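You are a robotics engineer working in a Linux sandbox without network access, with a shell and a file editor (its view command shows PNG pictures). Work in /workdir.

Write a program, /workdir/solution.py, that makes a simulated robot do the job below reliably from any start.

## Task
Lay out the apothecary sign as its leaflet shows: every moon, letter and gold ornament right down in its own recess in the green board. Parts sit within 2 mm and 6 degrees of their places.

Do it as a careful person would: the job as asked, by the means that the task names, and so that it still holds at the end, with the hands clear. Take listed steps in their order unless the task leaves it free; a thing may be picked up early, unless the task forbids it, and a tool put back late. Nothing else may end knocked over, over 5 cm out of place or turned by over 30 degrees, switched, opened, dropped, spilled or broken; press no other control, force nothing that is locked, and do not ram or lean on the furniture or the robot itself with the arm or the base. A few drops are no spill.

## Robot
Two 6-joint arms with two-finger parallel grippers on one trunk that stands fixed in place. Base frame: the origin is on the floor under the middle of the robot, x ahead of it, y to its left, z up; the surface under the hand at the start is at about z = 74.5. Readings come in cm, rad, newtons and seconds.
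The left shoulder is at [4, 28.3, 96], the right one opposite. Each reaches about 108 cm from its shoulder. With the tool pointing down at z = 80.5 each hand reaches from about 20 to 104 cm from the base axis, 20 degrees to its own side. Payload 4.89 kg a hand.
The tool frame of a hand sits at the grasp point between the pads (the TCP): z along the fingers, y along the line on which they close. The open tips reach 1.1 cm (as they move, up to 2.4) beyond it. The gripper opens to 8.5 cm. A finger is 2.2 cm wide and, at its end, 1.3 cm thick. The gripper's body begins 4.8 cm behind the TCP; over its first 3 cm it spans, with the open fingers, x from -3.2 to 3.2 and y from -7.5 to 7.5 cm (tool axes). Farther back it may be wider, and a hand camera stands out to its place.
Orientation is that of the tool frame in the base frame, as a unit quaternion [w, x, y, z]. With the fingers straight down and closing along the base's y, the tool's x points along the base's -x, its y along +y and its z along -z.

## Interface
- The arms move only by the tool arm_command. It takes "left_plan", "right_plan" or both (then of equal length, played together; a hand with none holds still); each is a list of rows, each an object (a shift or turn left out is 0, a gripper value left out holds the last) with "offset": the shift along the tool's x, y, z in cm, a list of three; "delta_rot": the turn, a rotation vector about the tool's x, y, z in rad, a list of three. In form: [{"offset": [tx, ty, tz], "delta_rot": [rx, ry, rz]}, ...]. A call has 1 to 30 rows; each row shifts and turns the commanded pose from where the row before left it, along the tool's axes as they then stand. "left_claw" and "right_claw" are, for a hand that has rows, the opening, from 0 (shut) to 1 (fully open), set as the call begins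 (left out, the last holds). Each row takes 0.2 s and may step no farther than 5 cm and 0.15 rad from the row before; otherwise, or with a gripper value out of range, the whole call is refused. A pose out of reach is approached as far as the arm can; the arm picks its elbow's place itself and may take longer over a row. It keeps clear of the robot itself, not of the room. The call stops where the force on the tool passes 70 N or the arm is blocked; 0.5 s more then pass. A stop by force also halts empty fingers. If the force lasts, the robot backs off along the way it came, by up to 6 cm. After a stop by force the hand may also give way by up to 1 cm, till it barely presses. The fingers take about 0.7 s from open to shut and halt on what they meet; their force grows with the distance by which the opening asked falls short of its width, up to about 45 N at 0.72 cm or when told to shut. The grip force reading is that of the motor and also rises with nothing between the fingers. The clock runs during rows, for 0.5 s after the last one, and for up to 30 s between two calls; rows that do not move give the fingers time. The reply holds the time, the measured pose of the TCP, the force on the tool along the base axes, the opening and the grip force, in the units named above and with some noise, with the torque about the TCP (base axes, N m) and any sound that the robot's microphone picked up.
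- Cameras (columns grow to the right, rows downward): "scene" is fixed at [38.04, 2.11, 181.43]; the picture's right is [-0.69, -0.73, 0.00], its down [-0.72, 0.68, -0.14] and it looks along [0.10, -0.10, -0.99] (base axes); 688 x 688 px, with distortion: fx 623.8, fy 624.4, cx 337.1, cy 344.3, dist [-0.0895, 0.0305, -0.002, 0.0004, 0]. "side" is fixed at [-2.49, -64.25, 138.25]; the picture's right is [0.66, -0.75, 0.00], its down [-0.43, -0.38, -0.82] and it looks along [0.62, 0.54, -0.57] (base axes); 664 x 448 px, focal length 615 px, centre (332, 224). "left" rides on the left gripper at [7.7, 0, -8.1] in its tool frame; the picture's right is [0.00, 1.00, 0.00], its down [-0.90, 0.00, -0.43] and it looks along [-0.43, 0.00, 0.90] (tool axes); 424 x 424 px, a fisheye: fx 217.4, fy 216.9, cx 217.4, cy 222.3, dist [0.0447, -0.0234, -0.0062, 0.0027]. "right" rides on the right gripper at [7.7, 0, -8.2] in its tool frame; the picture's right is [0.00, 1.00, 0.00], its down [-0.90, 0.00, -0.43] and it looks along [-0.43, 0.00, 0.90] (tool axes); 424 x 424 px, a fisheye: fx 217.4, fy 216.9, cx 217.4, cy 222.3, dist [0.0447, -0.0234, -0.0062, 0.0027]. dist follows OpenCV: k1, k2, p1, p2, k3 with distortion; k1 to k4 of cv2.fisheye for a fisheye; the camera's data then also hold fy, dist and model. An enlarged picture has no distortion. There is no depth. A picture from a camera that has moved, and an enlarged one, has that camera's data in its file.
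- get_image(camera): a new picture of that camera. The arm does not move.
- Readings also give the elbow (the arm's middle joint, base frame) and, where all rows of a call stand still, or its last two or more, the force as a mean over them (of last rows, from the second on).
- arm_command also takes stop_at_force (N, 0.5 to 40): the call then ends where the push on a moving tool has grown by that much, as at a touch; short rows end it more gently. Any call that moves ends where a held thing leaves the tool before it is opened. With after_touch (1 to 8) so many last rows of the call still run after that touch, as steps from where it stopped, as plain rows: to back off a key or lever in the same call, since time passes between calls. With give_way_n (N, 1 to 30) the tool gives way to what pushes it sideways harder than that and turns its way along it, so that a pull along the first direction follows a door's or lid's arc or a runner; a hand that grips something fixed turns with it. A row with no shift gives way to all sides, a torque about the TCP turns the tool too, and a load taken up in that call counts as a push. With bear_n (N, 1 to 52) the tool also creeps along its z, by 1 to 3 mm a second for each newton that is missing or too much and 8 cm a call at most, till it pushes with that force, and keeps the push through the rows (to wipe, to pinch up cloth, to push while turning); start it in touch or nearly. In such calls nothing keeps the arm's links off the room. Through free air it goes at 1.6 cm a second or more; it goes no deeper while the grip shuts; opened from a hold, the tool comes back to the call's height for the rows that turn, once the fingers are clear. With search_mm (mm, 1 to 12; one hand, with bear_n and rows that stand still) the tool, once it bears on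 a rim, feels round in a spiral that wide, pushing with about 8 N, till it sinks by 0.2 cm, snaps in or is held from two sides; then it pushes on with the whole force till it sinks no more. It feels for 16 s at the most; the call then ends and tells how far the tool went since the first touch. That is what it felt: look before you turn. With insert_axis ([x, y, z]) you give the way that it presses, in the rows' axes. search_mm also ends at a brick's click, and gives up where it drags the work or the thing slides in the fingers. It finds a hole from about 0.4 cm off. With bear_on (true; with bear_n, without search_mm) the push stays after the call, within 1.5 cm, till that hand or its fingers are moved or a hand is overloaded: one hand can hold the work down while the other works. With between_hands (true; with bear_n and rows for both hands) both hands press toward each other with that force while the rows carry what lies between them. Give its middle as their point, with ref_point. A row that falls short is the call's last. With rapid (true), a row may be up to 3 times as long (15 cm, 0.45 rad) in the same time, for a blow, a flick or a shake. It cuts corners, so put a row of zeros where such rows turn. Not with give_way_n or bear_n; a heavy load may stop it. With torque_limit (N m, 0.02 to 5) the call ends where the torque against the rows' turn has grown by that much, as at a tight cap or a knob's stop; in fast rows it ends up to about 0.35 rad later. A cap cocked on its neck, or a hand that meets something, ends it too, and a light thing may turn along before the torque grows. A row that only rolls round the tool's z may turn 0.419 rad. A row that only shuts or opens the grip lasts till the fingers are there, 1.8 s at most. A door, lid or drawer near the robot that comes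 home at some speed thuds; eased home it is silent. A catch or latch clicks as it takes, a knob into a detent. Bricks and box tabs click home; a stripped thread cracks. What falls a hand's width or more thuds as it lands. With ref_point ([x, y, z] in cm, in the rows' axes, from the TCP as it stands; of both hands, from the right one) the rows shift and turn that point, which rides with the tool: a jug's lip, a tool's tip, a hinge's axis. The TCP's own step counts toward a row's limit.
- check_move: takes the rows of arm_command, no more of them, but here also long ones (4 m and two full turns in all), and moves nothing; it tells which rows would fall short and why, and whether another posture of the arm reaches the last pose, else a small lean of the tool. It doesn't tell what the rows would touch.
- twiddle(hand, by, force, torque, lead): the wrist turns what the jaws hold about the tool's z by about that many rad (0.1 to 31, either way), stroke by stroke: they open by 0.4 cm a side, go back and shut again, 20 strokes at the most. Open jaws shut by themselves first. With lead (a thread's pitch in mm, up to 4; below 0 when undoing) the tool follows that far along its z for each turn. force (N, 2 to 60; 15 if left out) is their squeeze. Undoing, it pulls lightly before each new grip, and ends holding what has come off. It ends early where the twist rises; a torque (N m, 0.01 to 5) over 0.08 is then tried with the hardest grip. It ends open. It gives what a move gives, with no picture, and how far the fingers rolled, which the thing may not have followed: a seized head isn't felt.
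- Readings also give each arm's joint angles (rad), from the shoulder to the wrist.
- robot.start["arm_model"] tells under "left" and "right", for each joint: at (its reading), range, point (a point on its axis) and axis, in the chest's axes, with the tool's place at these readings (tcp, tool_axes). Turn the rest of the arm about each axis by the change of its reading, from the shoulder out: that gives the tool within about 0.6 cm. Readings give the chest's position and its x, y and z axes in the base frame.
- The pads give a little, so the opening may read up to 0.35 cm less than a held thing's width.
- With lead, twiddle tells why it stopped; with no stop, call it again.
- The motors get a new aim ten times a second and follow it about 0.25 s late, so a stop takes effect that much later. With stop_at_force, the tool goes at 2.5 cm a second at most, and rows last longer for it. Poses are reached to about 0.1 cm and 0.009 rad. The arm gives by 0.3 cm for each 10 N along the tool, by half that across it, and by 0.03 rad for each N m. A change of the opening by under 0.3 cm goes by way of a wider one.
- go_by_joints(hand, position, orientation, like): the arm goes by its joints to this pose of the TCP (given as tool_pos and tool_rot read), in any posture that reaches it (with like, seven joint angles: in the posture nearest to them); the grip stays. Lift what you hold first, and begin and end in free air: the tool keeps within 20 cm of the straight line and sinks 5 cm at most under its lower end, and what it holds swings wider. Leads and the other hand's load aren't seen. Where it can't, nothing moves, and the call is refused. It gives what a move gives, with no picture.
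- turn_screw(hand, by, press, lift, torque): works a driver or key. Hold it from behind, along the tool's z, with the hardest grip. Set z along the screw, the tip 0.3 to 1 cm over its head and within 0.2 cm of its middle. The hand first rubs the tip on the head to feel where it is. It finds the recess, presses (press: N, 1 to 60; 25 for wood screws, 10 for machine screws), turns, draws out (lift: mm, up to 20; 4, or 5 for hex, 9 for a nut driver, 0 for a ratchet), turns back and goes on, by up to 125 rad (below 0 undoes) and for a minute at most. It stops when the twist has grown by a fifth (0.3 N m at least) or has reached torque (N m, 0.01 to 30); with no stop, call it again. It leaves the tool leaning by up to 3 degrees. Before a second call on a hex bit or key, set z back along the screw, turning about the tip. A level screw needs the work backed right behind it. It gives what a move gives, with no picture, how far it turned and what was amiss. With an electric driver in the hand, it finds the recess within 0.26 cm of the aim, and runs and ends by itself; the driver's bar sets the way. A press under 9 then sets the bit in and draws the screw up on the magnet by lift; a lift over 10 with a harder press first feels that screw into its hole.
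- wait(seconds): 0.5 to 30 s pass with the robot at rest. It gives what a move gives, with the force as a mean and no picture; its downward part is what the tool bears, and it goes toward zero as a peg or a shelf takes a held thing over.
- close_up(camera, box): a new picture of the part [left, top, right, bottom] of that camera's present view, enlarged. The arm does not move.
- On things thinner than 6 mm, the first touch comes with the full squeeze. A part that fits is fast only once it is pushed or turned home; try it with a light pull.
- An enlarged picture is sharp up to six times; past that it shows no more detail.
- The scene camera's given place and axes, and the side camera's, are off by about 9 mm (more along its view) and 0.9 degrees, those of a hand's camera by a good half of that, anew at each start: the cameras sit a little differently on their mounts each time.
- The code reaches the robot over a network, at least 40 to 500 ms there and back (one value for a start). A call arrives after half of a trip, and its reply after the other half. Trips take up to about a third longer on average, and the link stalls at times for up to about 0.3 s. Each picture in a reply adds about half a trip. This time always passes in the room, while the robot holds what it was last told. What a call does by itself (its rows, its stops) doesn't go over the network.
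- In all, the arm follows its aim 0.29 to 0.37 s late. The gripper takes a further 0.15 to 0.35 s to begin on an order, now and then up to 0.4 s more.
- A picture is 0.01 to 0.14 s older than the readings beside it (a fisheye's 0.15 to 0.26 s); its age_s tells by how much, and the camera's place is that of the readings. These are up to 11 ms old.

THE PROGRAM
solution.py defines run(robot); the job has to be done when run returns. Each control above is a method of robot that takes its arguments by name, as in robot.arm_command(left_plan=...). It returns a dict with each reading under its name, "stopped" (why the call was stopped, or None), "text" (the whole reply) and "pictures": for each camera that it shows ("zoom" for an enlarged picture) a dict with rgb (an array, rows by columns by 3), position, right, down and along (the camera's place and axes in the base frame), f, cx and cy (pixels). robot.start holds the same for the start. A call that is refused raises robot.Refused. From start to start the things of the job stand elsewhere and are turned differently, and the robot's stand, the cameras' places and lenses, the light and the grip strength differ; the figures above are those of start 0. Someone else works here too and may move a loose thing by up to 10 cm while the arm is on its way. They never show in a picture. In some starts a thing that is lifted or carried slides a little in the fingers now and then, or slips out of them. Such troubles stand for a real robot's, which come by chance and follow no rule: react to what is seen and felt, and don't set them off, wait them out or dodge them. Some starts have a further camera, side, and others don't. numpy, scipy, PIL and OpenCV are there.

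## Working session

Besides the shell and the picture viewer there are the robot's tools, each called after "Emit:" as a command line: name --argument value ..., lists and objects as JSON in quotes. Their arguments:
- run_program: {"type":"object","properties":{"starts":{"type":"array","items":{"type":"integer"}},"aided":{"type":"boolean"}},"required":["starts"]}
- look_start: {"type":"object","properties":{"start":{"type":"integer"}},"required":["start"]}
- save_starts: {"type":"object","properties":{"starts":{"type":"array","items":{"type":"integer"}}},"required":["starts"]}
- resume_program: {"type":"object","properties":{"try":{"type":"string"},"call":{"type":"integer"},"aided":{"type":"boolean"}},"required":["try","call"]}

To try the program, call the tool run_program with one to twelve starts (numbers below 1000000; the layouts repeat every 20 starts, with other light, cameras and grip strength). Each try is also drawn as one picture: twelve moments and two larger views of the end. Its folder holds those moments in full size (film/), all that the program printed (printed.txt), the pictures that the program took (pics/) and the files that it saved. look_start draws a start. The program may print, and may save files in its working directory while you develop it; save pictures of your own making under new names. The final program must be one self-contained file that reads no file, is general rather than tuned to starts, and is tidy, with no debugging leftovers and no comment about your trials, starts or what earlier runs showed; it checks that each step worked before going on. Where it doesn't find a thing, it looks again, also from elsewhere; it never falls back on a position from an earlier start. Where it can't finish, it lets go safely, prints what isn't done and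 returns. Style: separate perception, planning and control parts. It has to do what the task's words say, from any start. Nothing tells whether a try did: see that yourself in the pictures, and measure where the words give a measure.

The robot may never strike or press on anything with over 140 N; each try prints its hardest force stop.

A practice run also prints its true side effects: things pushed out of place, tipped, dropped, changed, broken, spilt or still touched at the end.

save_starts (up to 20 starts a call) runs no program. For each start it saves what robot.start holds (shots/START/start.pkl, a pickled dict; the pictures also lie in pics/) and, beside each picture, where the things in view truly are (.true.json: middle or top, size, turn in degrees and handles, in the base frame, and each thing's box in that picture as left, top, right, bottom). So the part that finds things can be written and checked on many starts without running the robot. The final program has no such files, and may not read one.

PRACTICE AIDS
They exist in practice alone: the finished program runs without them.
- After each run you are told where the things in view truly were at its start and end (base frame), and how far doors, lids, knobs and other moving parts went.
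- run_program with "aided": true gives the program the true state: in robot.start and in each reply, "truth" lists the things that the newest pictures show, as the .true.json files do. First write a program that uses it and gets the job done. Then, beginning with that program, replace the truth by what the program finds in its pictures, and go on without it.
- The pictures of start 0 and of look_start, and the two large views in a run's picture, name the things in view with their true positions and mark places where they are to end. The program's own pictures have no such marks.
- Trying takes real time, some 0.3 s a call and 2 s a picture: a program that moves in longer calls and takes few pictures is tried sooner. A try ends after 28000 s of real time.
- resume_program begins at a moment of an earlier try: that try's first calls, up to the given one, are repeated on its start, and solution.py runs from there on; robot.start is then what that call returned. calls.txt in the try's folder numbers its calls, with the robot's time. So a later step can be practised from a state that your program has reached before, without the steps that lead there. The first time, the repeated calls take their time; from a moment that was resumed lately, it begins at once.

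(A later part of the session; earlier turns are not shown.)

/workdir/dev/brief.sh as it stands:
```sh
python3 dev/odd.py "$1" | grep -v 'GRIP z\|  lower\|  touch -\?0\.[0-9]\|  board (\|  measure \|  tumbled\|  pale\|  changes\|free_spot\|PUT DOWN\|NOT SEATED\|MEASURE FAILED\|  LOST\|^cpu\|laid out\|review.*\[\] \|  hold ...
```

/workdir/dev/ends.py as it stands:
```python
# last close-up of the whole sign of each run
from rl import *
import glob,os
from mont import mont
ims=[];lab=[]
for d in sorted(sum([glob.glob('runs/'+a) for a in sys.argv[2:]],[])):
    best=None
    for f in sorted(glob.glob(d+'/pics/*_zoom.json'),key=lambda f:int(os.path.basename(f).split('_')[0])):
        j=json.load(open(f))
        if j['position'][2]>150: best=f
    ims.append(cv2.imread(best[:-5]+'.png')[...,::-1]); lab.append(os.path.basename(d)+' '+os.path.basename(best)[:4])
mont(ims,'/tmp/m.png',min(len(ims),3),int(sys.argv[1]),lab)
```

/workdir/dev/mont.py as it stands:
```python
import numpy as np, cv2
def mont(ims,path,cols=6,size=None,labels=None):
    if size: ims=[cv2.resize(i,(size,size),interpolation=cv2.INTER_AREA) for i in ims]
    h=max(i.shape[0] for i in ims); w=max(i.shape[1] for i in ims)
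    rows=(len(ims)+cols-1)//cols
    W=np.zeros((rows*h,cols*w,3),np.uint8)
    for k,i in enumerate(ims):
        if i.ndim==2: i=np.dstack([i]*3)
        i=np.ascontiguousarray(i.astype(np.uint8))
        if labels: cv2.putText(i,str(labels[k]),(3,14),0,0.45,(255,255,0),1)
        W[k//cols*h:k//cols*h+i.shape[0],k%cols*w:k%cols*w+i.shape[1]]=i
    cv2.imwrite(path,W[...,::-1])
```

View /tmp/m.png

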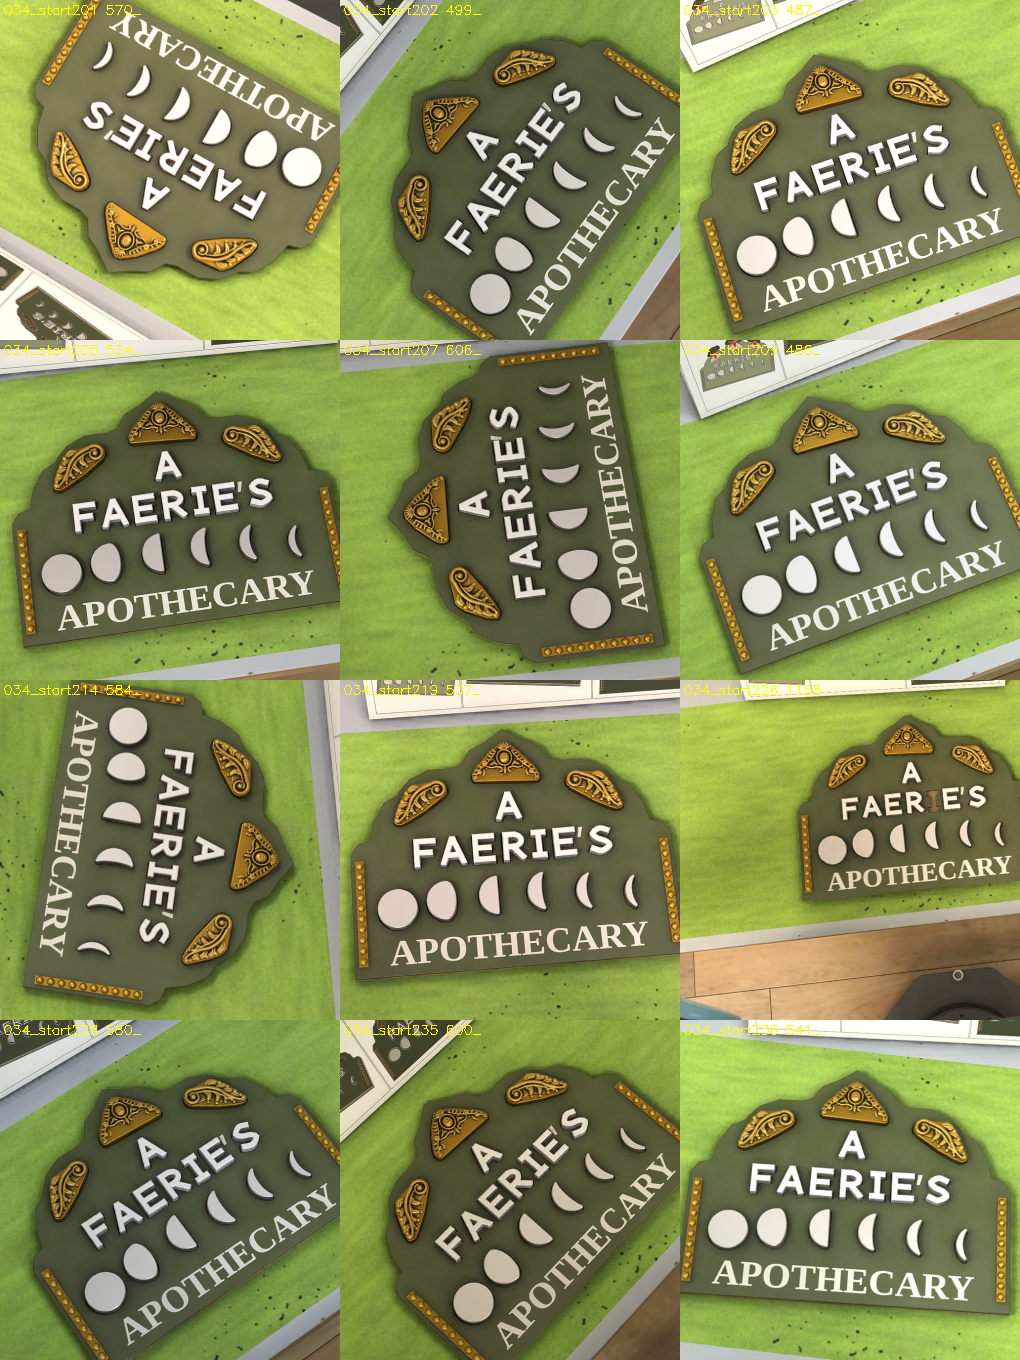

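Emit:
run_program --starts '[226,17,309,315,302,305,310,311,316,303]'

```text
start 226: the program ran to its end; ended at 970 s after 433 calls; force stops 0; side effects: none; picture: runs/036_start226/film.png
truly, at the start (base frame, cm): recessed sign board middle [50.3, 4.8, 75.2], turned -91.0 degrees; full moon middle [40.0, 44.4, 75.1], turned -91.0 degrees; gibbous moon middle [38.6, -23.9, 75.1], turned 177.0 degrees; half moon middle [49.1, -33.3, 75.1], turned -165.0 degrees; thick crescent moon middle [38.0, 28.0, 75.1], turned -77.0 degrees; crescent moon middle [53.3, -21.5, 75.1], turned -32.0 degrees; thin crescent moon middle [44.6, 29.6, 75.1], turned -132.0 degrees; sign letter a middle [74.0, 35.1, 75.1], turned -160.0 degrees; sign letter f middle [54.8, 27.4, 75.1], turned 37.0 degrees; sign letter a middle [41.8, -31.6, 75.1], turned -24.0 degrees; sign letter e middle [47.6, 43.5, 75.1], turned 42.0 degrees; sign letter r middle [39.9, 37.1, 75.1], turned 176.0 degrees; sign letter i middle [57.3, -33.0, 75.1], turned -86.0 degrees; sign letter e middle [46.9, -25.6, 75.1], turned -91.0 degrees; sign letter s middle [45.6, -19.6, 75.1], turned 129.0 degrees; gold scroll middle [62.6, -22.1, 75.2], turned 173.0 degrees
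truly, at the end (base frame, cm): recessed sign board middle [50.4, 4.8, 75.2], turned -91.0 degrees; full moon middle [43.9, 18.0, 75.7], turned 146.0 degrees; gibbous moon middle [44.4, 13.1, 75.7], turned -92.0 degrees; half moon middle [44.5, 7.9, 75.7], turned -92.0 degrees; thick crescent moon middle [44.4, 2.7, 75.7], turned -91.0 degrees; crescent moon middle [44.1, -2.5, 75.7], turned -91.0 degrees; thin crescent moon middle [43.5, -7.6, 75.7], turned -90.0 degrees; sign letter a middle [50.1, 11.4, 75.7], turned -90.0 degrees; sign letter f middle [50.1, 14.5, 75.7], turned -91.0 degrees; sign letter a middle [54.6, 4.8, 75.7], turned -91.0 degrees; sign letter e middle [49.9, 7.9, 75.7], turned -91.0 degrees; sign letter r middle [49.9, 4.7, 75.7], turned -91.0 degrees; sign letter i middle [49.9, 1.8, 75.7], turned 89.0 degrees; sign letter e middle [49.8, -1.0, 75.7], turned -91.0 degrees; sign letter s middle [49.8, -5.0, 75.7], turned -91.0 degrees; gold scroll middle [56.0, 14.6, 75.8], turned -92.0 degrees
(54.60 4.78 75.13 y-90.7 t0.5) d [-0.5 0.0 -0.3] l 0.93
[430]   seated
[432] find_board (50.37 4.81 76.20 y-91.3 t0.0) q0.78
[432] leaflet (69.00 9.00 74.57 y-93.6 t0.0)
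[433] review (50.35 4.86 75.67 y-91.1 t0.0) [] 0.95/0.9 0.96/0.2 0.96/0.8 0.93/0.2 0.94/0.8 0.95/0.4 0.94/0.7 0.93/0.6 0.95/0.9 0.92/0.5 0.95/0.8 0.94/0.8 0.94/0.2 0.87/0.4 0.86/0.9 0.89/0.3 0.93/0.9
The sign is laid out.
cpu 56
....................................................................................................................................................................................................................................................................................................................................................................................................................................................................................................................................................................................................................................................................................................................................................................................................................................................................................................................................................................................................................................................................................................................................................................................................................................................................................................................................................................................................................................................................................................................................................................................................................................................................................................................................................................................................................................................................................................................................................................................................................................................................................................................................................................................

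start 17: the program ran to its end; ended at 864 s after 432 calls; force stops 0; side effects: none; picture: runs/036_start17/film.png
truly, at the start (base frame, cm): recessed sign board middle [63.7, 6.8, 75.2], turned -93.0 degrees; full moon middle [43.3, 44.3, 75.1], turned 157.0 degrees; gibbous moon middle [50.7, -21.8, 75.1], turned 107.0 degrees; half moon middle [50.3, -31.5, 75.1], turned 30.0 degrees; thick crescent moon middle [50.5, 31.9, 75.1], turned -97.0 degrees; crescent moon middle [60.6, -15.9, 75.1], turned -154.0 degrees; thin crescent moon middle [57.0, 34.0, 75.1], turned -120.0 degrees; sign letter a middle [71.4, 42.8, 75.1], turned 97.0 degrees; sign letter f middle [64.4, 32.7, 75.1], turned 92.0 degrees; sign letter a middle [44.1, -26.5, 75.1], turned 146.0 degrees; sign letter e middle [54.7, 43.0, 75.1], turned -31.0 degrees; sign letter r middle [46.8, 37.7, 75.1], turned -31.0 degrees; sign letter i middle [65.5, -31.8, 75.1], turned -28.0 degrees; sign letter e middle [65.4, -25.3, 75.1], turned 109.0 degrees; sign letter s middle [48.8, -15.3, 75.1], turned -122.0 degrees; gold scroll middle [69.2, -17.2, 75.2], turned -17.0 degrees
truly, at the end (base frame, cm): recessed sign board middle [63.7, 6.8, 75.2], turned -93.0 degrees; full moon middle [57.5, 20.1, 75.7], turned 32.0 degrees; gibbous moon middle [57.9, 15.3, 75.7], turned -94.0 degrees; half moon middle [57.9, 10.1, 75.7], turned -94.0 degrees; thick crescent moon middle [57.6, 4.9, 75.7], turned -93.0 degrees; crescent moon middle [57.1, -0.3, 75.7], turned -93.0 degrees; thin crescent moon middle [56.4, -5.4, 75.7], turned -95.0 degrees; sign letter a middle [63.4, 13.3, 75.7], turned -93.0 degrees; sign letter f middle [63.7, 16.5, 75.7], turned -93.0 degrees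; sign letter a middle [68.0, 6.6, 75.7], turned -92.0 degrees; sign letter e middle [63.3, 10.0, 75.7], turned -92.0 degrees; sign letter r middle [63.1, 6.5, 75.7], turned -93.0 degrees; sign letter i middle [63.0, 3.8, 75.7], turned 88.0 degrees; sign letter e middle [62.9, 1.0, 75.7], turned -93.0 degrees; sign letter s middle [62.7, -2.9, 75.7], turned -92.0 degrees; gold scroll middle [69.6, 16.3, 75.8], turned -92.0 degrees
A (68.01 6.72 75.18 y-92.4 t0.9) d [0.3 0.5 0.4] l 0.92
[429]   seated
[431] find_board (63.66 6.83 75.91 y-92.5 t0.0) q0.75
[431] leaflet (81.67 5.33 74.54 y-86.9 t0.0)
[432] review (63.68 6.86 75.64 y-92.5 t0.0) [] 0.94/0.4 0.96/0.4 0.95/0.7 0.93/1.0 0.91/0.2 0.93/0.2 0.93/0.5 0.93/0.6 0.94/0.7 0.92/0.6 0.95/0.7 0.93/0.5 0.92/0.5 0.73/1.3 0.65/1.4 0.67/1.1 0.93/0.3
The sign is laid out.
cpu 59
..............................................................................................................................................................................................................................................................................................................................................................................................................................................................................................................................................................................................................................................................................................................................................................................................................................................................................................................................................................................................................................................................................................................................................................................................................................................................................................................................................................................................................................................................................................................................................................................................................................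......................................................................................................................................................................................................................................................................................................................................................................................................................................................................................................................................................

start 309: the program ran to its end; ended at 943 s after 439 calls; force stops 0; side effects: none; picture: runs/036_start309/film.png
truly, at the start (base frame, cm): recessed sign board middle [69.0, 2.8, 75.2], turned -90.0 degrees; full moon middle [54.4, 40.7, 75.1], turned -60.0 degrees; gibbous moon middle [54.7, -27.6, 75.1], turned 168.0 degrees; half moon middle [74.1, -30.7, 75.1], turned 43.0 degrees; thick crescent moon middle [52.5, 27.2, 75.1], turned -74.0 degrees; crescent moon middle [61.4, -26.2, 75.1], turned 124.0 degrees; thin crescent moon middle [62.3, 25.7, 75.1], turned 14.0 degrees; sign letter a middle [77.9, 40.9, 75.1], turned 146.0 degrees; sign letter f middle [60.5, 30.5, 75.1], turned -86.0 degrees; sign letter a middle [60.3, -35.4, 75.1], turned -103.0 degrees; sign letter e middle [65.9, 43.9, 75.1], turned 151.0 degrees; sign letter r middle [54.1, 33.2, 75.1], turned 20.0 degrees; sign letter i middle [89.5, -33.1, 75.1], turned 60.0 degrees; sign letter e middle [69.2, -24.6, 75.1], turned -177.0 degrees; sign letter s middle [58.0, -19.2, 75.1], turned 62.0 degrees; gold scroll middle [79.7, -22.1, 75.2], turned -66.0 degrees
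truly, at the end (base frame, cm): recessed sign board middle [69.1, 2.7, 75.2], turned -90.0 degrees; full moon middle [62.3, 15.7, 75.7], turned 178.0 degrees; gibbous moon middle [62.9, 11.0, 75.7], turned -91.0 degrees; half moon middle [63.1, 5.7, 75.7], turned -90.0 degrees; thick crescent moon middle [63.1, 0.6, 75.7], turned -90.0 degrees; crescent moon middle [62.9, -4.7, 75.7], turned -91.0 degrees; thin crescent moon middle [62.3, -9.8, 75.7], turned -90.0 degrees; sign letter a middle [68.5, 9.3, 75.7], turned -89.0 degrees; sign letter f middle [68.6, 12.5, 75.7], turned -90.0 degrees; sign letter a middle [73.4, 2.8, 75.7], turned -89.0 degrees; sign letter e middle [68.6, 5.9, 75.7], turned -90.0 degrees; sign letter r middle [68.6, 2.5, 75.7], turned -90.0 degrees; sign letter i middle [68.6, -0.3, 75.7], turned 90.0 degrees; sign letter e middle [68.6, -3.2, 75.7], turned -90.0 degrees; sign letter s middle [68.6, -7.1, 75.7], turned -89.0 degrees; gold scroll middle [74.5, 12.6, 75.8], turned -91.0 degrees
 (73.48 2.86 75.16 y-89.6 t1.9) d [0.3 0.9 0.2] l 0.88
[435]   seated
[438] find_board (69.18 2.73 75.90 y-89.9 t0.0) q0.82
[438] leaflet (86.33 -5.67 74.54 y-86.9 t0.0)
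[439] review (69.15 2.77 75.64 y-90.0 t0.0) [] 0.94/0.1 0.95/0.5 0.95/0.7 0.92/0.6 0.93/0.7 0.94/0.8 0.91/0.4 0.90/0.3 0.89/0.1 0.89/0.8 0.95/0.5 0.88/0.2 0.88/0.6 0.54/2.1 0.75/1.2 0.73/0.5 0.90/0.4
The sign is laid out.
cpu 59
....................................................................................................................................................................................................................................................................................................................................................................................................................................................................................................................................................................................................................................................................................................................................................................................................................................................................................................................................................................................................................................................................................................................................................................................................................................................................................................................................................................................................................................................................................................................................................................................................................................................................................................................................................................................................................................................................................................................................................................................................................................................................................................................................................................................

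start 315: the program ran to its end; ended at 1118 s after 495 calls; force stops 0; side effects: none; picture: runs/036_start315/film.png
truly, at the start (base frame, cm): recessed sign board middle [51.2, 7.5, 75.2], turned -90.0 degrees; full moon middle [39.6, 42.7, 75.1], turned 89.0 degrees; gibbous moon middle [40.8, -19.4, 75.1], turned -69.0 degrees; half moon middle [40.8, -30.1, 75.1], turned -55.0 degrees; thick crescent moon middle [34.6, 29.9, 75.1], turned 53.0 degrees; crescent moon middle [57.2, -14.1, 75.1], turned -73.0 degrees; thin crescent moon middle [52.3, 32.9, 75.1], turned 157.0 degrees; sign letter a middle [53.0, 46.2, 75.1], turned -13.0 degrees; sign letter f middle [47.3, 30.0, 75.1], turned -66.0 degrees; sign letter a middle [33.7, -30.2, 75.1], turned 47.0 degrees; sign letter e middle [51.8, 38.5, 75.1], turned 83.0 degrees; sign letter r middle [41.0, 36.4, 75.1], turned 19.0 degrees; sign letter i middle [55.9, -29.9, 75.1], turned 114.0 degrees; sign letter e middle [54.5, -22.2, 75.1], turned -50.0 degrees; sign letter s middle [33.6, -18.7, 75.1], turned -120.0 degrees; gold scroll middle [73.1, -18.2, 75.2], turned 48.0 degrees
truly, at the end (base frame, cm): recessed sign board middle [51.1, 7.5, 75.2], turned -90.0 degrees; full moon middle [44.5, 20.5, 75.7], turned -63.0 degrees; gibbous moon middle [44.9, 15.7, 75.7], turned -91.0 degrees; half moon middle [45.1, 10.6, 75.7], turned -91.0 degrees; thick crescent moon middle [45.1, 5.3, 75.7], turned -90.0 degrees; crescent moon middle [44.9, 0.2, 75.7], turned -92.0 degrees; thin crescent moon middle [44.3, -4.9, 75.7], turned -91.0 degrees; sign letter a middle [50.7, 14.1, 75.7], turned -91.0 degrees; sign letter f middle [50.6, 17.3, 75.7], turned -90.0 degrees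; sign letter a middle [55.3, 7.5, 75.7], turned -90.0 degrees; sign letter e middle [50.6, 10.7, 75.7], turned -90.0 degrees; sign letter r middle [50.6, 7.3, 75.7], turned -91.0 degrees; sign letter i middle [50.6, 4.5, 75.7], turned -91.0 degrees; sign letter e middle [50.6, 1.7, 75.7], turned -90.0 degrees; sign letter s middle [50.6, -2.3, 75.7], turned -90.0 degrees; gold scroll middle [56.6, 17.4, 75.8], turned -90.0 degrees
(55.28 7.56 75.22 y-90.6 t1.0) d [-0.8 0.3 0.7] l 0.88
[492]   seated
[494] find_board (51.08 7.61 75.82 y-90.6 t0.0) q0.88
[494] leaflet (69.00 14.00 74.55 y-91.7 t0.0)
[495] review (51.06 7.57 75.65 y-90.6 t0.0) [] 0.93/0.9 0.94/0.8 0.95/0.3 0.90/1.1 0.91/0.5 0.92/0.6 0.92/0.5 0.91/0.5 0.90/0.5 0.89/0.7 0.94/0.7 0.92/1.0 0.93/0.8 0.91/0.6 0.89/0.8 0.90/0.3 0.92/1.0
The sign is laid out.
cpu 60
.............................................................................................................................................................................................................................................................................................................................................................................................................................................................................................................................................................................................................................................................................................................................................................................................................................................................................................................................................................................................................................................................................................................................................................................................................................................................................................................................................................................................................................................................................................................................................................................................................................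.......................................................................................................................................................................................................................................................................................................................................................................................................................................................................................................................................................

start 302: the program ran to its end; ended at 1063 s after 469 calls; force stops 0; side effects: none; picture: runs/036_start302/film.png
truly, at the start (base frame, cm): recessed sign board middle [67.1, -7.6, 75.2], turned -91.0 degrees; full moon middle [51.3, 32.8, 75.1], turned -114.0 degrees; gibbous moon middle [51.1, -38.9, 75.1], turned -115.0 degrees; half moon middle [59.7, -41.3, 75.1], turned 151.0 degrees; thick crescent moon middle [53.9, 16.4, 75.1], turned -160.0 degrees; crescent moon middle [64.5, -30.2, 75.1], turned 116.0 degrees; thin crescent moon middle [59.1, 16.7, 75.1], turned -81.0 degrees; sign letter a middle [76.4, 31.1, 75.1], turned 141.0 degrees; sign letter f middle [71.1, 13.9, 75.1], turned -105.0 degrees; sign letter a middle [58.6, -49.1, 75.1], turned 53.0 degrees; sign letter e middle [58.0, 30.5, 75.1], turned -41.0 degrees; sign letter r middle [50.7, 22.7, 75.1], turned 4.0 degrees; sign letter i middle [69.4, -49.4, 75.1], turned -57.0 degrees; sign letter e middle [57.0, -35.4, 75.1], turned 14.0 degrees; sign letter s middle [48.5, -18.9, 75.1], turned -124.0 degrees; gold scroll middle [78.2, -33.7, 75.2], turned -99.0 degrees
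truly, at the end (base frame, cm): recessed sign board middle [67.1, -7.7, 75.2], turned -91.0 degrees; full moon middle [60.6, 5.5, 75.7], turned 123.0 degrees; gibbous moon middle [61.1, 0.6, 75.7], turned -91.0 degrees; half moon middle [61.2, -4.6, 75.7], turned -91.0 degrees; thick crescent moon middle [61.0, -9.7, 75.7], turned -89.0 degrees; crescent moon middle [60.7, -15.0, 75.7], turned -92.0 degrees; thin crescent moon middle [60.1, -20.2, 75.7], turned -91.0 degrees; sign letter a middle [66.7, -1.2, 75.7], turned -90.0 degrees; sign letter f middle [66.8, 2.0, 75.7], turned -91.0 degrees; sign letter a middle [71.3, -7.7, 75.7], turned -91.0 degrees; sign letter e middle [66.7, -4.5, 75.7], turned -91.0 degrees; sign letter r middle [66.6, -7.8, 75.7], turned -91.0 degrees; sign letter i middle [66.5, -10.8, 75.7], turned 89.0 degrees; sign letter e middle [66.5, -13.6, 75.7], turned -90.0 degrees; sign letter s middle [66.4, -17.5, 75.7], turned -90.0 degrees; gold scroll middle [72.8, 2.0, 75.8], turned -91.0 degrees
38 -7.76 75.10 y-91.6 t1.4) d [-0.4 0.3 -0.0] l 0.91
[466]   seated
[468] find_board (67.13 -7.65 75.82 y-91.4 t0.0) q0.89
[468] leaflet (88.33 -6.67 74.51 y-92.6 t0.0)
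[469] review (67.12 -7.69 75.61 y-91.3 t0.0) [] 0.91/0.6 0.94/0.1 0.95/0.4 0.87/0.4 0.88/0.3 0.91/1.3 0.92/0.1 0.94/0.4 0.90/0.5 0.95/0.6 0.94/0.6 0.94/0.5 0.91/0.5 0.91/0.1 0.92/0.8 0.93/0.5 0.94/0.8
The sign is laid out.
cpu 63
....................................................................................................................................................................................................................................................................................................................................................................................................................................................................................................................................................................................................................................................................................................................................................................................................................................................................................................................................................................................................................................................................................................................................................................................................................................................................................................................................................................................................................................................................................................................................................................................................................................................................................................................................................................................................................................................................................................................................................................................................................................................................................................................................................................................

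start 305: the program ran to its end; ended at 848 s after 435 calls; force stops 0; side effects: none; picture: runs/036_start305/film.png
truly, at the start (base frame, cm): recessed sign board middle [66.6, -2.5, 75.2], turned -90.0 degrees; full moon middle [58.2, 35.3, 75.1], turned -13.0 degrees; gibbous moon middle [54.9, -36.6, 75.1], turned -77.0 degrees; half moon middle [60.6, -43.0, 75.1], turned -78.0 degrees; thick crescent moon middle [49.2, 19.0, 75.1], turned -2.0 degrees; crescent moon middle [58.8, -25.4, 75.1], turned 88.0 degrees; thin crescent moon middle [64.8, 28.8, 75.1], turned -67.0 degrees; sign letter a middle [70.5, 31.1, 75.1], turned -82.0 degrees; sign letter f middle [61.5, 21.5, 75.1], turned -73.0 degrees; sign letter a middle [47.9, -34.0, 75.1], turned 173.0 degrees; sign letter e middle [64.3, 34.5, 75.1], turned -178.0 degrees; sign letter r middle [53.4, 29.5, 75.1], turned 79.0 degrees; sign letter i middle [67.1, -35.5, 75.1], turned 108.0 degrees; sign letter e middle [69.9, -24.8, 75.1], turned -4.0 degrees; sign letter s middle [49.1, -26.8, 75.1], turned 169.0 degrees; gold scroll middle [74.1, -31.9, 75.2], turned -7.0 degrees
truly, at the end (base frame, cm): recessed sign board middle [66.6, -2.5, 75.2], turned -90.0 degrees; full moon middle [59.9, 10.5, 75.7], turned -134.0 degrees; gibbous moon middle [60.4, 5.6, 75.7], turned -91.0 degrees; half moon middle [60.6, 0.4, 75.7], turned -90.0 degrees; thick crescent moon middle [60.7, -4.8, 75.7], turned -90.0 degrees; crescent moon middle [60.4, -9.9, 75.7], turned -89.0 degrees; thin crescent moon middle [59.8, -15.1, 75.7], turned -89.0 degrees; sign letter a middle [66.1, 4.0, 75.7], turned -90.0 degrees; sign letter f middle [66.1, 7.2, 75.7], turned -90.0 degrees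; sign letter a middle [71.0, -2.5, 75.7], turned -90.0 degrees; sign letter e middle [66.0, 0.5, 75.7], turned -90.0 degrees; sign letter r middle [66.1, -2.7, 75.7], turned -89.0 degrees; sign letter i middle [66.1, -5.7, 75.7], turned -90.0 degrees; sign letter e middle [66.1, -8.4, 75.7], turned -89.0 degrees; sign letter s middle [66.1, -12.4, 75.7], turned -89.0 degrees; gold scroll middle [72.1, 7.4, 75.8], turned -90.0 degrees
.98 -2.48 75.09 y-89.7 t0.5) d [0.7 0.5 -0.4] l 0.91
[432]   seated
[434] find_board (66.63 -2.49 75.90 y-90.1 t0.0) q0.87
[434] leaflet (85.33 -4.00 74.53 y-92.6 t0.0)
[435] review (66.61 -2.53 75.63 y-90.0 t0.0) [] 0.97/0.7 0.97/0.5 0.97/0.8 0.93/0.7 0.95/1.0 0.96/0.1 0.94/0.5 0.94/0.3 0.93/0.7 0.92/0.4 0.94/0.5 0.94/1.1 0.92/0.5 0.90/0.8 0.86/1.0 0.89/0.5 0.94/0.4
The sign is laid out.
cpu 59
..........................................................................................................................................................................................................................................................................................................................................................................................................................................................................................................................................................................................................................................................................................................................................................................................................................................................................................................................................................................................................................................................................................................................................................................................................................................................................................................................................................................................................................................................................................................................................................................................................................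..........................................................................................................................................................................................................................................................................................................................................................................................................................................................................................................................................................

start 310: the program ran to its end; ended at 912 s after 477 calls; force stops 0; side effects: none; picture: runs/036_start310/film.png
truly, at the start (base frame, cm): recessed sign board middle [61.2, 7.5, 75.2], turned -90.0 degrees; full moon middle [46.8, 44.0, 75.1], turned 3.0 degrees; gibbous moon middle [53.3, -15.9, 75.1], turned 75.0 degrees; half moon middle [57.5, -28.3, 75.1], turned -109.0 degrees; thick crescent moon middle [44.1, 29.2, 75.1], turned 93.0 degrees; crescent moon middle [61.0, -16.1, 75.1], turned 54.0 degrees; thin crescent moon middle [64.4, 42.4, 75.1], turned 101.0 degrees; sign letter a middle [76.8, 33.3, 75.1], turned 6.0 degrees; sign letter f middle [52.4, 30.6, 75.1], turned -56.0 degrees; sign letter a middle [47.9, -29.6, 75.1], turned -112.0 degrees; sign letter e middle [53.2, 47.3, 75.1], turned 120.0 degrees; sign letter r middle [47.9, 37.2, 75.1], turned -124.0 degrees; sign letter i middle [76.4, -24.0, 75.1], turned -21.0 degrees; sign letter e middle [57.6, -22.2, 75.1], turned 9.0 degrees; sign letter s middle [52.6, -21.7, 75.1], turned -111.0 degrees; gold scroll middle [71.4, -16.2, 75.2], turned 55.0 degrees
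truly, at the end (base frame, cm): recessed sign board middle [61.1, 7.4, 75.2], turned -90.0 degrees; full moon middle [54.4, 20.4, 75.7], turned -147.0 degrees; gibbous moon middle [54.9, 15.7, 75.7], turned -90.0 degrees; half moon middle [55.1, 10.4, 75.7], turned -91.0 degrees; thick crescent moon middle [55.1, 5.2, 75.7], turned -90.0 degrees; crescent moon middle [54.9, 0.0, 75.7], turned -90.0 degrees; thin crescent moon middle [54.3, -5.1, 75.7], turned -88.0 degrees; sign letter a middle [60.6, 14.0, 75.7], turned -90.0 degrees; sign letter f middle [60.6, 17.2, 75.7], turned -90.0 degrees; sign letter a middle [65.4, 7.4, 75.7], turned -89.0 degrees; sign letter e middle [60.6, 10.6, 75.7], turned -90.0 degrees; sign letter r middle [60.6, 7.2, 75.7], turned -90.0 degrees; sign letter i middle [60.6, 4.3, 75.7], turned 90.0 degrees; sign letter e middle [60.6, 1.5, 75.7], turned -90.0 degrees; sign letter s middle [60.5, -2.4, 75.7], turned -90.0 degrees; gold scroll middle [66.7, 17.3, 75.8], turned -90.0 degrees
(55.10 5.35 75.13 y-90.6 t3.6) d [-0.3 0.6 -0.2] l 0.87
[473]   seated
[476] find_board (61.11 7.53 75.78 y-90.4 t0.0) q0.87
[476] leaflet (79.33 5.00 74.55 y-87.9 t0.0)
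[477] review (61.10 7.49 75.65 y-90.4 t0.0) [] 0.95/1.0 0.96/0.9 0.96/0.7 0.90/1.2 0.92/0.2 0.93/0.4 0.95/0.8 0.95/0.6 0.92/0.3 0.95/0.6 0.93/1.1 0.92/0.8 0.95/0.3 0.93/0.3 0.89/0.4 0.90/0.5 0.94/0.7
The sign is laid out.
cpu 60
....................................................................................................................................................................................................................................................................................................................................................................................................................................................................................................................................................................................................................................................................................................................................................................................................................................................................................................................................................................................................................................................................................................................................................................................................................................................................................................................................................................................................................................................................................................................................................................................................................................................................................................................................................................................................................................................................................................................................................................................................................................................................................................................................................................................

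start 311: the program ran to its end; ended at 880 s after 452 calls; force stops 0; side effects: none; picture: runs/036_start311/film.png
truly, at the start (base frame, cm): recessed sign board middle [58.0, 9.7, 75.2], turned -92.0 degrees; full moon middle [41.0, 46.2, 75.1], turned -81.0 degrees; gibbous moon middle [47.6, -22.3, 75.1], turned -29.0 degrees; half moon middle [68.9, -24.9, 75.1], turned -89.0 degrees; thick crescent moon middle [44.1, 32.1, 75.1], turned 120.0 degrees; crescent moon middle [54.6, -17.4, 75.1], turned -129.0 degrees; thin crescent moon middle [46.3, 38.2, 75.1], turned -3.0 degrees; sign letter a middle [70.4, 47.5, 75.1], turned 111.0 degrees; sign letter f middle [53.8, 34.8, 75.1], turned 77.0 degrees; sign letter a middle [46.4, -31.3, 75.1], turned 132.0 degrees; sign letter e middle [51.5, 45.5, 75.1], turned 126.0 degrees; sign letter r middle [40.9, 39.3, 75.1], turned -133.0 degrees; sign letter i middle [75.7, -29.9, 75.1], turned -174.0 degrees; sign letter e middle [65.2, -14.7, 75.1], turned -32.0 degrees; sign letter s middle [41.5, -16.7, 75.1], turned -111.0 degrees; gold scroll middle [59.5, -27.6, 75.2], turned -136.0 degrees
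truly, at the end (base frame, cm): recessed sign board middle [58.0, 9.7, 75.2], turned -92.0 degrees; full moon middle [51.7, 22.9, 75.7], turned 155.0 degrees; gibbous moon middle [52.1, 18.1, 75.7], turned -92.0 degrees; half moon middle [52.2, 12.8, 75.7], turned -92.0 degrees; thick crescent moon middle [51.9, 7.6, 75.7], turned -92.0 degrees; crescent moon middle [51.5, 2.5, 75.7], turned -93.0 degrees; thin crescent moon middle [50.8, -2.7, 75.7], turned -93.0 degrees; sign letter a middle [57.7, 16.1, 75.7], turned -91.0 degrees; sign letter f middle [57.9, 19.4, 75.7], turned -92.0 degrees; sign letter a middle [62.3, 9.5, 75.7], turned -92.0 degrees; sign letter e middle [57.6, 12.8, 75.7], turned -92.0 degrees; sign letter r middle [57.5, 9.5, 75.7], turned -92.0 degrees; sign letter i middle [57.4, 6.6, 75.7], turned -92.0 degrees; sign letter e middle [57.3, 3.7, 75.7], turned -92.0 degrees; sign letter s middle [57.2, -0.1, 75.7], turned -92.0 degrees; gold scroll middle [63.8, 19.3, 75.8], turned -92.0 degrees
(62.37 9.46 75.16 y-92.2 t1.7) d [0.8 -0.2 0.6] l 0.89
[449]   seated
[451] find_board (58.08 9.54 76.18 y-91.9 t0.0) q0.83
[451] leaflet (78.33 -1.00 74.50 y-90.7 t0.0)
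[452] review (57.99 9.64 75.60 y-92.0 t0.0) [] 0.94/0.7 0.96/0.3 0.96/0.3 0.91/0.4 0.93/0.3 0.93/0.2 0.92/0.4 0.90/0.6 0.91/0.3 0.94/0.7 0.92/0.5 0.89/0.5 0.76/0.5 0.69/2.0 0.76/0.5 0.93/0.6 0.92/0.3
The sign is laid out.
cpu 56
....................................................................................................................................................................................................................................................................................................................................................................................................................................................................................................................................................................................................................................................................................................................................................................................................................................................................................................................................................................................................................................................................................................................................................................................................................................................................................................................................................................................................................................................................................................................................................................................................................................................................................................................................................................................................................................................................................................................................................................................................................................................................................................................................................................................

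start 316: the program ran to its end; ended at 947 s after 492 calls; force stops 0; side effects: none; picture: runs/036_start316/film.png
truly, at the start (base frame, cm): recessed sign board middle [58.4, 7.8, 75.2], turned -87.0 degrees; full moon middle [41.9, 48.6, 75.1], turned -145.0 degrees; gibbous moon middle [45.3, -20.6, 75.1], turned -180.0 degrees; half moon middle [51.9, -30.1, 75.1], turned -129.0 degrees; thick crescent moon middle [42.4, 33.9, 75.1], turned -81.0 degrees; crescent moon middle [53.5, -21.0, 75.1], turned 98.0 degrees; thin crescent moon middle [45.9, 38.2, 75.1], turned 104.0 degrees; sign letter a middle [67.4, 41.2, 75.1], turned -115.0 degrees; sign letter f middle [53.1, 30.9, 75.1], turned -34.0 degrees; sign letter a middle [57.9, -15.1, 75.1], turned -169.0 degrees; sign letter e middle [52.3, 42.7, 75.1], turned -168.0 degrees; sign letter r middle [39.4, 39.7, 75.1], turned -22.0 degrees; sign letter i middle [80.3, -22.5, 75.1], turned 91.0 degrees; sign letter e middle [63.1, -23.9, 75.1], turned -78.0 degrees; sign letter s middle [39.1, -11.1, 75.1], turned 47.0 degrees; gold scroll middle [61.0, -30.9, 75.2], turned 148.0 degrees
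truly, at the end (base frame, cm): recessed sign board middle [58.3, 7.6, 75.2], turned -87.0 degrees; full moon middle [50.9, 20.1, 75.7], turned 93.0 degrees; gibbous moon middle [51.6, 15.4, 75.7], turned -88.0 degrees; half moon middle [52.2, 10.2, 75.7], turned -86.0 degrees; thick crescent moon middle [52.4, 5.0, 75.7], turned -87.0 degrees; crescent moon middle [52.5, -0.2, 75.7], turned -86.0 degrees; thin crescent moon middle [52.2, -5.3, 75.7], turned -86.0 degrees; sign letter a middle [57.5, 14.1, 75.7], turned -87.0 degrees; sign letter f middle [57.3, 17.2, 75.7], turned -87.0 degrees; sign letter a middle [62.6, 7.9, 75.7], turned -86.0 degrees; sign letter e middle [57.6, 10.7, 75.7], turned -87.0 degrees; sign letter r middle [57.8, 7.4, 75.7], turned -87.0 degrees; sign letter i middle [57.9, 4.5, 75.7], turned -87.0 degrees; sign letter e middle [58.2, 1.7, 75.7], turned -87.0 degrees; sign letter s middle [58.4, -2.2, 75.7], turned -86.0 degrees; gold scroll middle [63.1, 17.7, 75.8], turned -87.0 degrees
(52.43 5.14 75.10 y-87.2 t2.4) d [-0.7 0.8 -0.0] l 0.93
[488]   seated
[491] find_board (58.33 7.69 75.87 y-86.8 t0.0) q0.87
[491] leaflet (77.67 1.00 74.50 y-85.9 t0.0)
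[492] review (58.31 7.64 75.60 y-86.7 t0.0) [] 0.95/0.8 0.95/0.3 0.95/0.3 0.92/1.1 0.93/0.4 0.92/0.4 0.93/0.5 0.94/0.3 0.91/1.1 0.94/0.5 0.94/0.4 0.92/0.2 0.92/0.5 0.88/0.4 0.88/1.0 0.88/0.5 0.95/0.9
The sign is laid out.
cpu 61
....................................................................................................................................................................................................................................................................................................................................................................................................................................................................................................................................................................................................................................................................................................................................................................................................................................................................................................................................................................................................................................................................................................................................................................................................................................................................................................................................................................................................................................................................................................................................................................................................................................................................................................................................................................................................................................................................................................................................................................................................................................................................................................................................................................................

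start 303: the program ran to its end; ended at 1154 s after 545 calls; force stops 0; side effects: none; picture: runs/036_start303/film.png
truly, at the start (base frame, cm): recessed sign board middle [56.2, -2.5, 75.2], turned -90.0 degrees; full moon middle [45.3, 34.6, 75.1], turned 51.0 degrees; gibbous moon middle [44.9, -34.6, 75.1], turned -17.0 degrees; half moon middle [50.4, -41.9, 75.1], turned 11.0 degrees; thick crescent moon middle [37.5, 18.6, 75.1], turned -51.0 degrees; crescent moon middle [58.5, -25.2, 75.1], turned -171.0 degrees; thin crescent moon middle [52.1, 30.2, 75.1], turned -38.0 degrees; sign letter a middle [71.1, 34.4, 75.1], turned -124.0 degrees; sign letter f middle [54.4, 20.5, 75.1], turned -51.0 degrees; sign letter a middle [44.2, -42.9, 75.1], turned -102.0 degrees; sign letter e middle [57.2, 35.5, 75.1], turned 104.0 degrees; sign letter r middle [44.2, 20.4, 75.1], turned -173.0 degrees; sign letter i middle [59.9, -42.3, 75.1], turned 131.0 degrees; sign letter e middle [52.9, -31.3, 75.1], turned -109.0 degrees; sign letter s middle [46.4, -28.2, 75.1], turned -142.0 degrees; gold scroll middle [62.8, -32.0, 75.2], turned 90.0 degrees
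truly, at the end (base frame, cm): recessed sign board middle [55.9, -2.6, 75.2], turned -91.0 degrees; full moon middle [49.4, 10.4, 75.7], turned -69.0 degrees; gibbous moon middle [49.8, 5.7, 75.7], turned -92.0 degrees; half moon middle [50.0, 0.4, 75.7], turned -91.0 degrees; thick crescent moon middle [49.9, -4.7, 75.7], turned -91.0 degrees; crescent moon middle [49.7, -10.0, 75.7], turned -91.0 degrees; thin crescent moon middle [49.0, -15.1, 75.7], turned -89.0 degrees; sign letter a middle [55.4, 3.8, 75.7], turned -91.0 degrees; sign letter f middle [55.5, 7.0, 75.7], turned -90.0 degrees; sign letter a middle [60.1, -2.6, 75.7], turned -91.0 degrees; sign letter e middle [55.4, 0.5, 75.7], turned -91.0 degrees; sign letter r middle [55.4, -2.9, 75.7], turned -91.0 degrees; sign letter i middle [55.4, -5.8, 75.7], turned 89.0 degrees; sign letter e middle [55.3, -8.5, 75.7], turned -90.0 degrees; sign letter s middle [55.3, -12.5, 75.7], turned -90.0 degrees; gold scroll middle [61.5, 7.2, 75.8], turned -91.0 degrees
.87 -4.67 75.14 y-91.4 t0.8) d [-0.3 0.7 0.3] l 0.95
[542]   seated
[544] find_board (55.86 -2.56 75.85 y-90.9 t0.0) q0.85
[544] leaflet (75.67 -9.67 74.51 y-83.1 t0.0)
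[545] review (55.88 -2.58 75.61 y-90.8 t0.0) [] 0.96/0.4 0.96/0.5 0.90/0.6 0.92/0.2 0.95/0.3 0.93/0.7 0.94/0.4 0.92/0.3 0.95/0.7 0.95/0.8 0.95/0.5 0.94/0.8 0.91/0.7 0.86/0.7 0.89/0.5 0.93/0.9 0.95/1.0
The sign is laid out.
cpu 85
....................................................................................................................................................................................................................................................................................................................................................................................................................................................................................................................................................................................................................................................................................................................................................................................................................................................................................................................................................................................................................................................................................................................................................................................................................................................................................................................................................................................................................................................................................................................................................................................................................................................................................................................................................................................................................................................................................................................................................................................................................................................................................................................................................................................
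```

```bash
cd /workdir; python3 dev/ends.py 330 '036_*'; dev/brief.sh '036_*' | cut -c1-190; grep -h "  board " runs/036_*/printed.txt | sed -E 's/.* q([0-9.]+) n.*/\1/' | sort | uniq -c | head -3
```

```text
== runs/036_start17
[16] gains [0.98 1.   0.98]
[31] gains [0.72 0.86 0.91]
[34] gains [0.83 0.85 0.81]
[71]   PICK FAILED w 4.33
[74]   LOCATE True left gibbous moon (50.61 -21.74 74.54 y105.2 t0.0) -> (52.96 -27.63 74.54 y124.2 t0.0)
[425] review (63.68 6.86 75.64 y-92.5 t0.0) ['letter A'] min l 0.64 max d 1.4
== runs/036_start226
[16] gains [0.94 1.02 1.12]
[31] gains [2.35 2.48 2.69]
[34] gains [0.83 0.87 0.95]
[426] review (50.35 4.86 75.67 y-91.1 t0.0) ['letter A'] min l 0.86 max d 0.9
== runs/036_start302
[16] gains [1.11 1.07 1.02]
[31] gains [1.12 1.07 1.01]
[34] gains [0.94 0.9  0.85]
[44] SURVEY 17 [('scroll', 0.77)]
[75]   SLID hold (-0.35 0.03 -2.85 y-92.5 t0.3) l0.66 d [-3.1 0.4] -2.3 w 3.29 30.0
[75]   INSERT FAILED
[293]   PICK FAILED w 4.31
[297]   LOCATE True left letter R (50.82 22.72 74.51 y3.2 t0.0) -> (58.03 20.32 74.51 y15.0 t0.0)
[457] review (67.12 -7.69 75.61 y-91.3 t0.0) ['letter A', 'letter A'] min l 0.87 max d 1.3
== runs/036_start303
[16] gains [1.13 1.11 1.11]
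[31] gains [1.22 1.13 1.07]
[34] gains [0.84 0.86 0.85]
[44] SURVEY 16 []
[116]   PICK FAILED w 2.0
[120]   LOCATE True left thin crescent (52.01 30.23 74.51 y-37.8 t0.0) -> (60.30 27.10 74.51 y-87.5 t0.0)
[155]   STOP slip (55.53 -10.30 80.42 y-2.4 t0.4)
[177]   LOCATE True right crescent (57.23 -18.28 74.51 y-92.5 t0.0) -> (57.21 -17.07 75.61 y-122.1 t1.1)
[302]   STOP slip (58.88 -30.94 80.22 y-11.9 t0.2)
[308]   LOCATE True right letter I (59.64 -38.98 74.51 y167.7 t0.0) -> (60.03 -41.59 74.51 y133.5 t0.0)
[315]   STOP slip (57.74 -18.28 80.24 y109.1 t0.2)
[321]   LOCATE True right letter I (58.56 -26.45 74.51 y108.8 t0.0) -> (58.71 -29.14 74.51 y120.7 t0.0)
[499] SURVEY 1 []
[533] review (55.88 -2.58 75.61 y-90.8 t0.0) ['half moon', 'thick crescent'] min l 0.86 max d 1.0
== runs/036_start305
[16] gains [0.9  0.9  0.94]
[31] gains [0.77 0.75 0.73]
[34] gains [0.83 0.84 0.86]
[77]   PICK FAILED w 4.36
[79]   LOCATE True right gibbous moon (54.90 -36.65 74.53 y-77.1 t0.0) -> (60.60 -33.99 74.53 y-69.1 t0.0)
[428] review (66.61 -2.53 75.63 y-90.0 t0.0) ['letter A'] min l 0.86 max d 1.1
== runs/036_start309
[16] gains [1.29 1.29 1.27]
[31] gains [1.21 1.24 1.2 ]
[34] gains [1.08 1.07 1.  ]
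[75]   SLID hold (-0.18 0.03 -2.89 y-92.2 t0.2) l0.71 d [-2.0 0.4] -2.5 w 3.29 32.9
[75]   INSERT FAILED
[377]   STOP slip (79.18 -5.77 80.22 y-45.0 t0.3)
[383]   LOCATE True right left gold scroll (79.11 -14.04 74.54 y-78.7 t0.0) -> (78.58 -13.50 74.54 y-92.6 t0.0)
[431] review (69.15 2.77 75.64 y-90.0 t0.0) ['letter A'] min l 0.53 max d 2.1
== runs/036_start310
[16] gains [1.03 1.01 0.96]
[16] calib [0.38 0.04 0.27] [-0.04 -0.48  0.39] (61.16 7.57 75.66 y-90.5 t0.0) 0.041
[31] gains [1.22 1.26 1.25]
[34] gains [0.92 0.91 0.91]
[469] review (61.10 7.49 75.65 y-90.4 t0.0) ['thick crescent'] min l 0.89 max d 1.1
== runs/036_start311
[16] gains [0.93 0.91 0.85]
[31] gains [1.05 1.06 1.01]
[34] gains 1
[381]   SLID hold (0.14 0.55 -2.95 y146.1 t0.2) l0.17 d [0.0 0.0] 0.0 w 3.42 38.1
[381]   INSERT FAILED
[388]   LOCATE True right left gold scroll (58.85 -26.63 74.50 y-92.3 t0.0) -> (58.57 -26.04 74.50 y-93.2 t0.0)
[441] review (57.99 9.64 75.60 y-92.0 t0.0) ['thick crescent', 'letter A'] min l 0.69 max d 2.0
== runs/036_start315
[16] gains [1.28 1.26 1.27]
[31] gains [1.5  1.58 1.58]
[34] gains [1.08 1.05 1.05]
[44] SURVEY 17 [(' crest', 0.77), ('scroll', 0.76)]
[72]   PICK FAILED w 4.37
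[74]   LOCATE True right gibbous moon (40.70 -19.34 74.55 y-70.0 t0.0) -> (46.73 -15.97 74.55 y-62.3 t0.0)
[173] PLAN thick crescent (34.50 29.97 74.55 y52.9 t0.0) left g(-0.10 -0.66 2.92 y-90.0 t17.2) w1.72 o2.68 m0.33 s-4.16 ASIDE
[362] PLAN letter A (33.68 -30.09 74.55 y47.1 t0.0) right g(0.62 0.00 2.82 y0.0 t17.2) w3.30 o4.30 m0.40 s-4.07 ASIDE
[399] PLAN gold crest (71.61 42.51 74.55 y13.7 t0.0) left g(-1.00 0.17 2.62 y-4.0 t17.2) w4.80 o5.24 m0.06 s-5.39 ASIDE
[488] review (51.06 7.57 75.65 y-90.6 t0.0) ['letter A'] min l 0.89 max d 1.1
== runs/036_start316
[16] gains [1.11 1.14 1.17]
[31] gains [1.2  1.28 1.34]
[34] gains [0.89 0.92 0.95]
[298]   PICK FAILED w 4.31
[302]   LOCATE True left letter R (39.43 39.79 74.50 y-22.4 t0.0) -> (44.26 32.05 74.50 y-52.5 t0.0)
[484] review (58.31 7.64 75.60 y-86.7 t0.0) ['thick crescent'] min l 0.88 max d 1.1
      1 0.72
      1 0.76
      1 0.77
```

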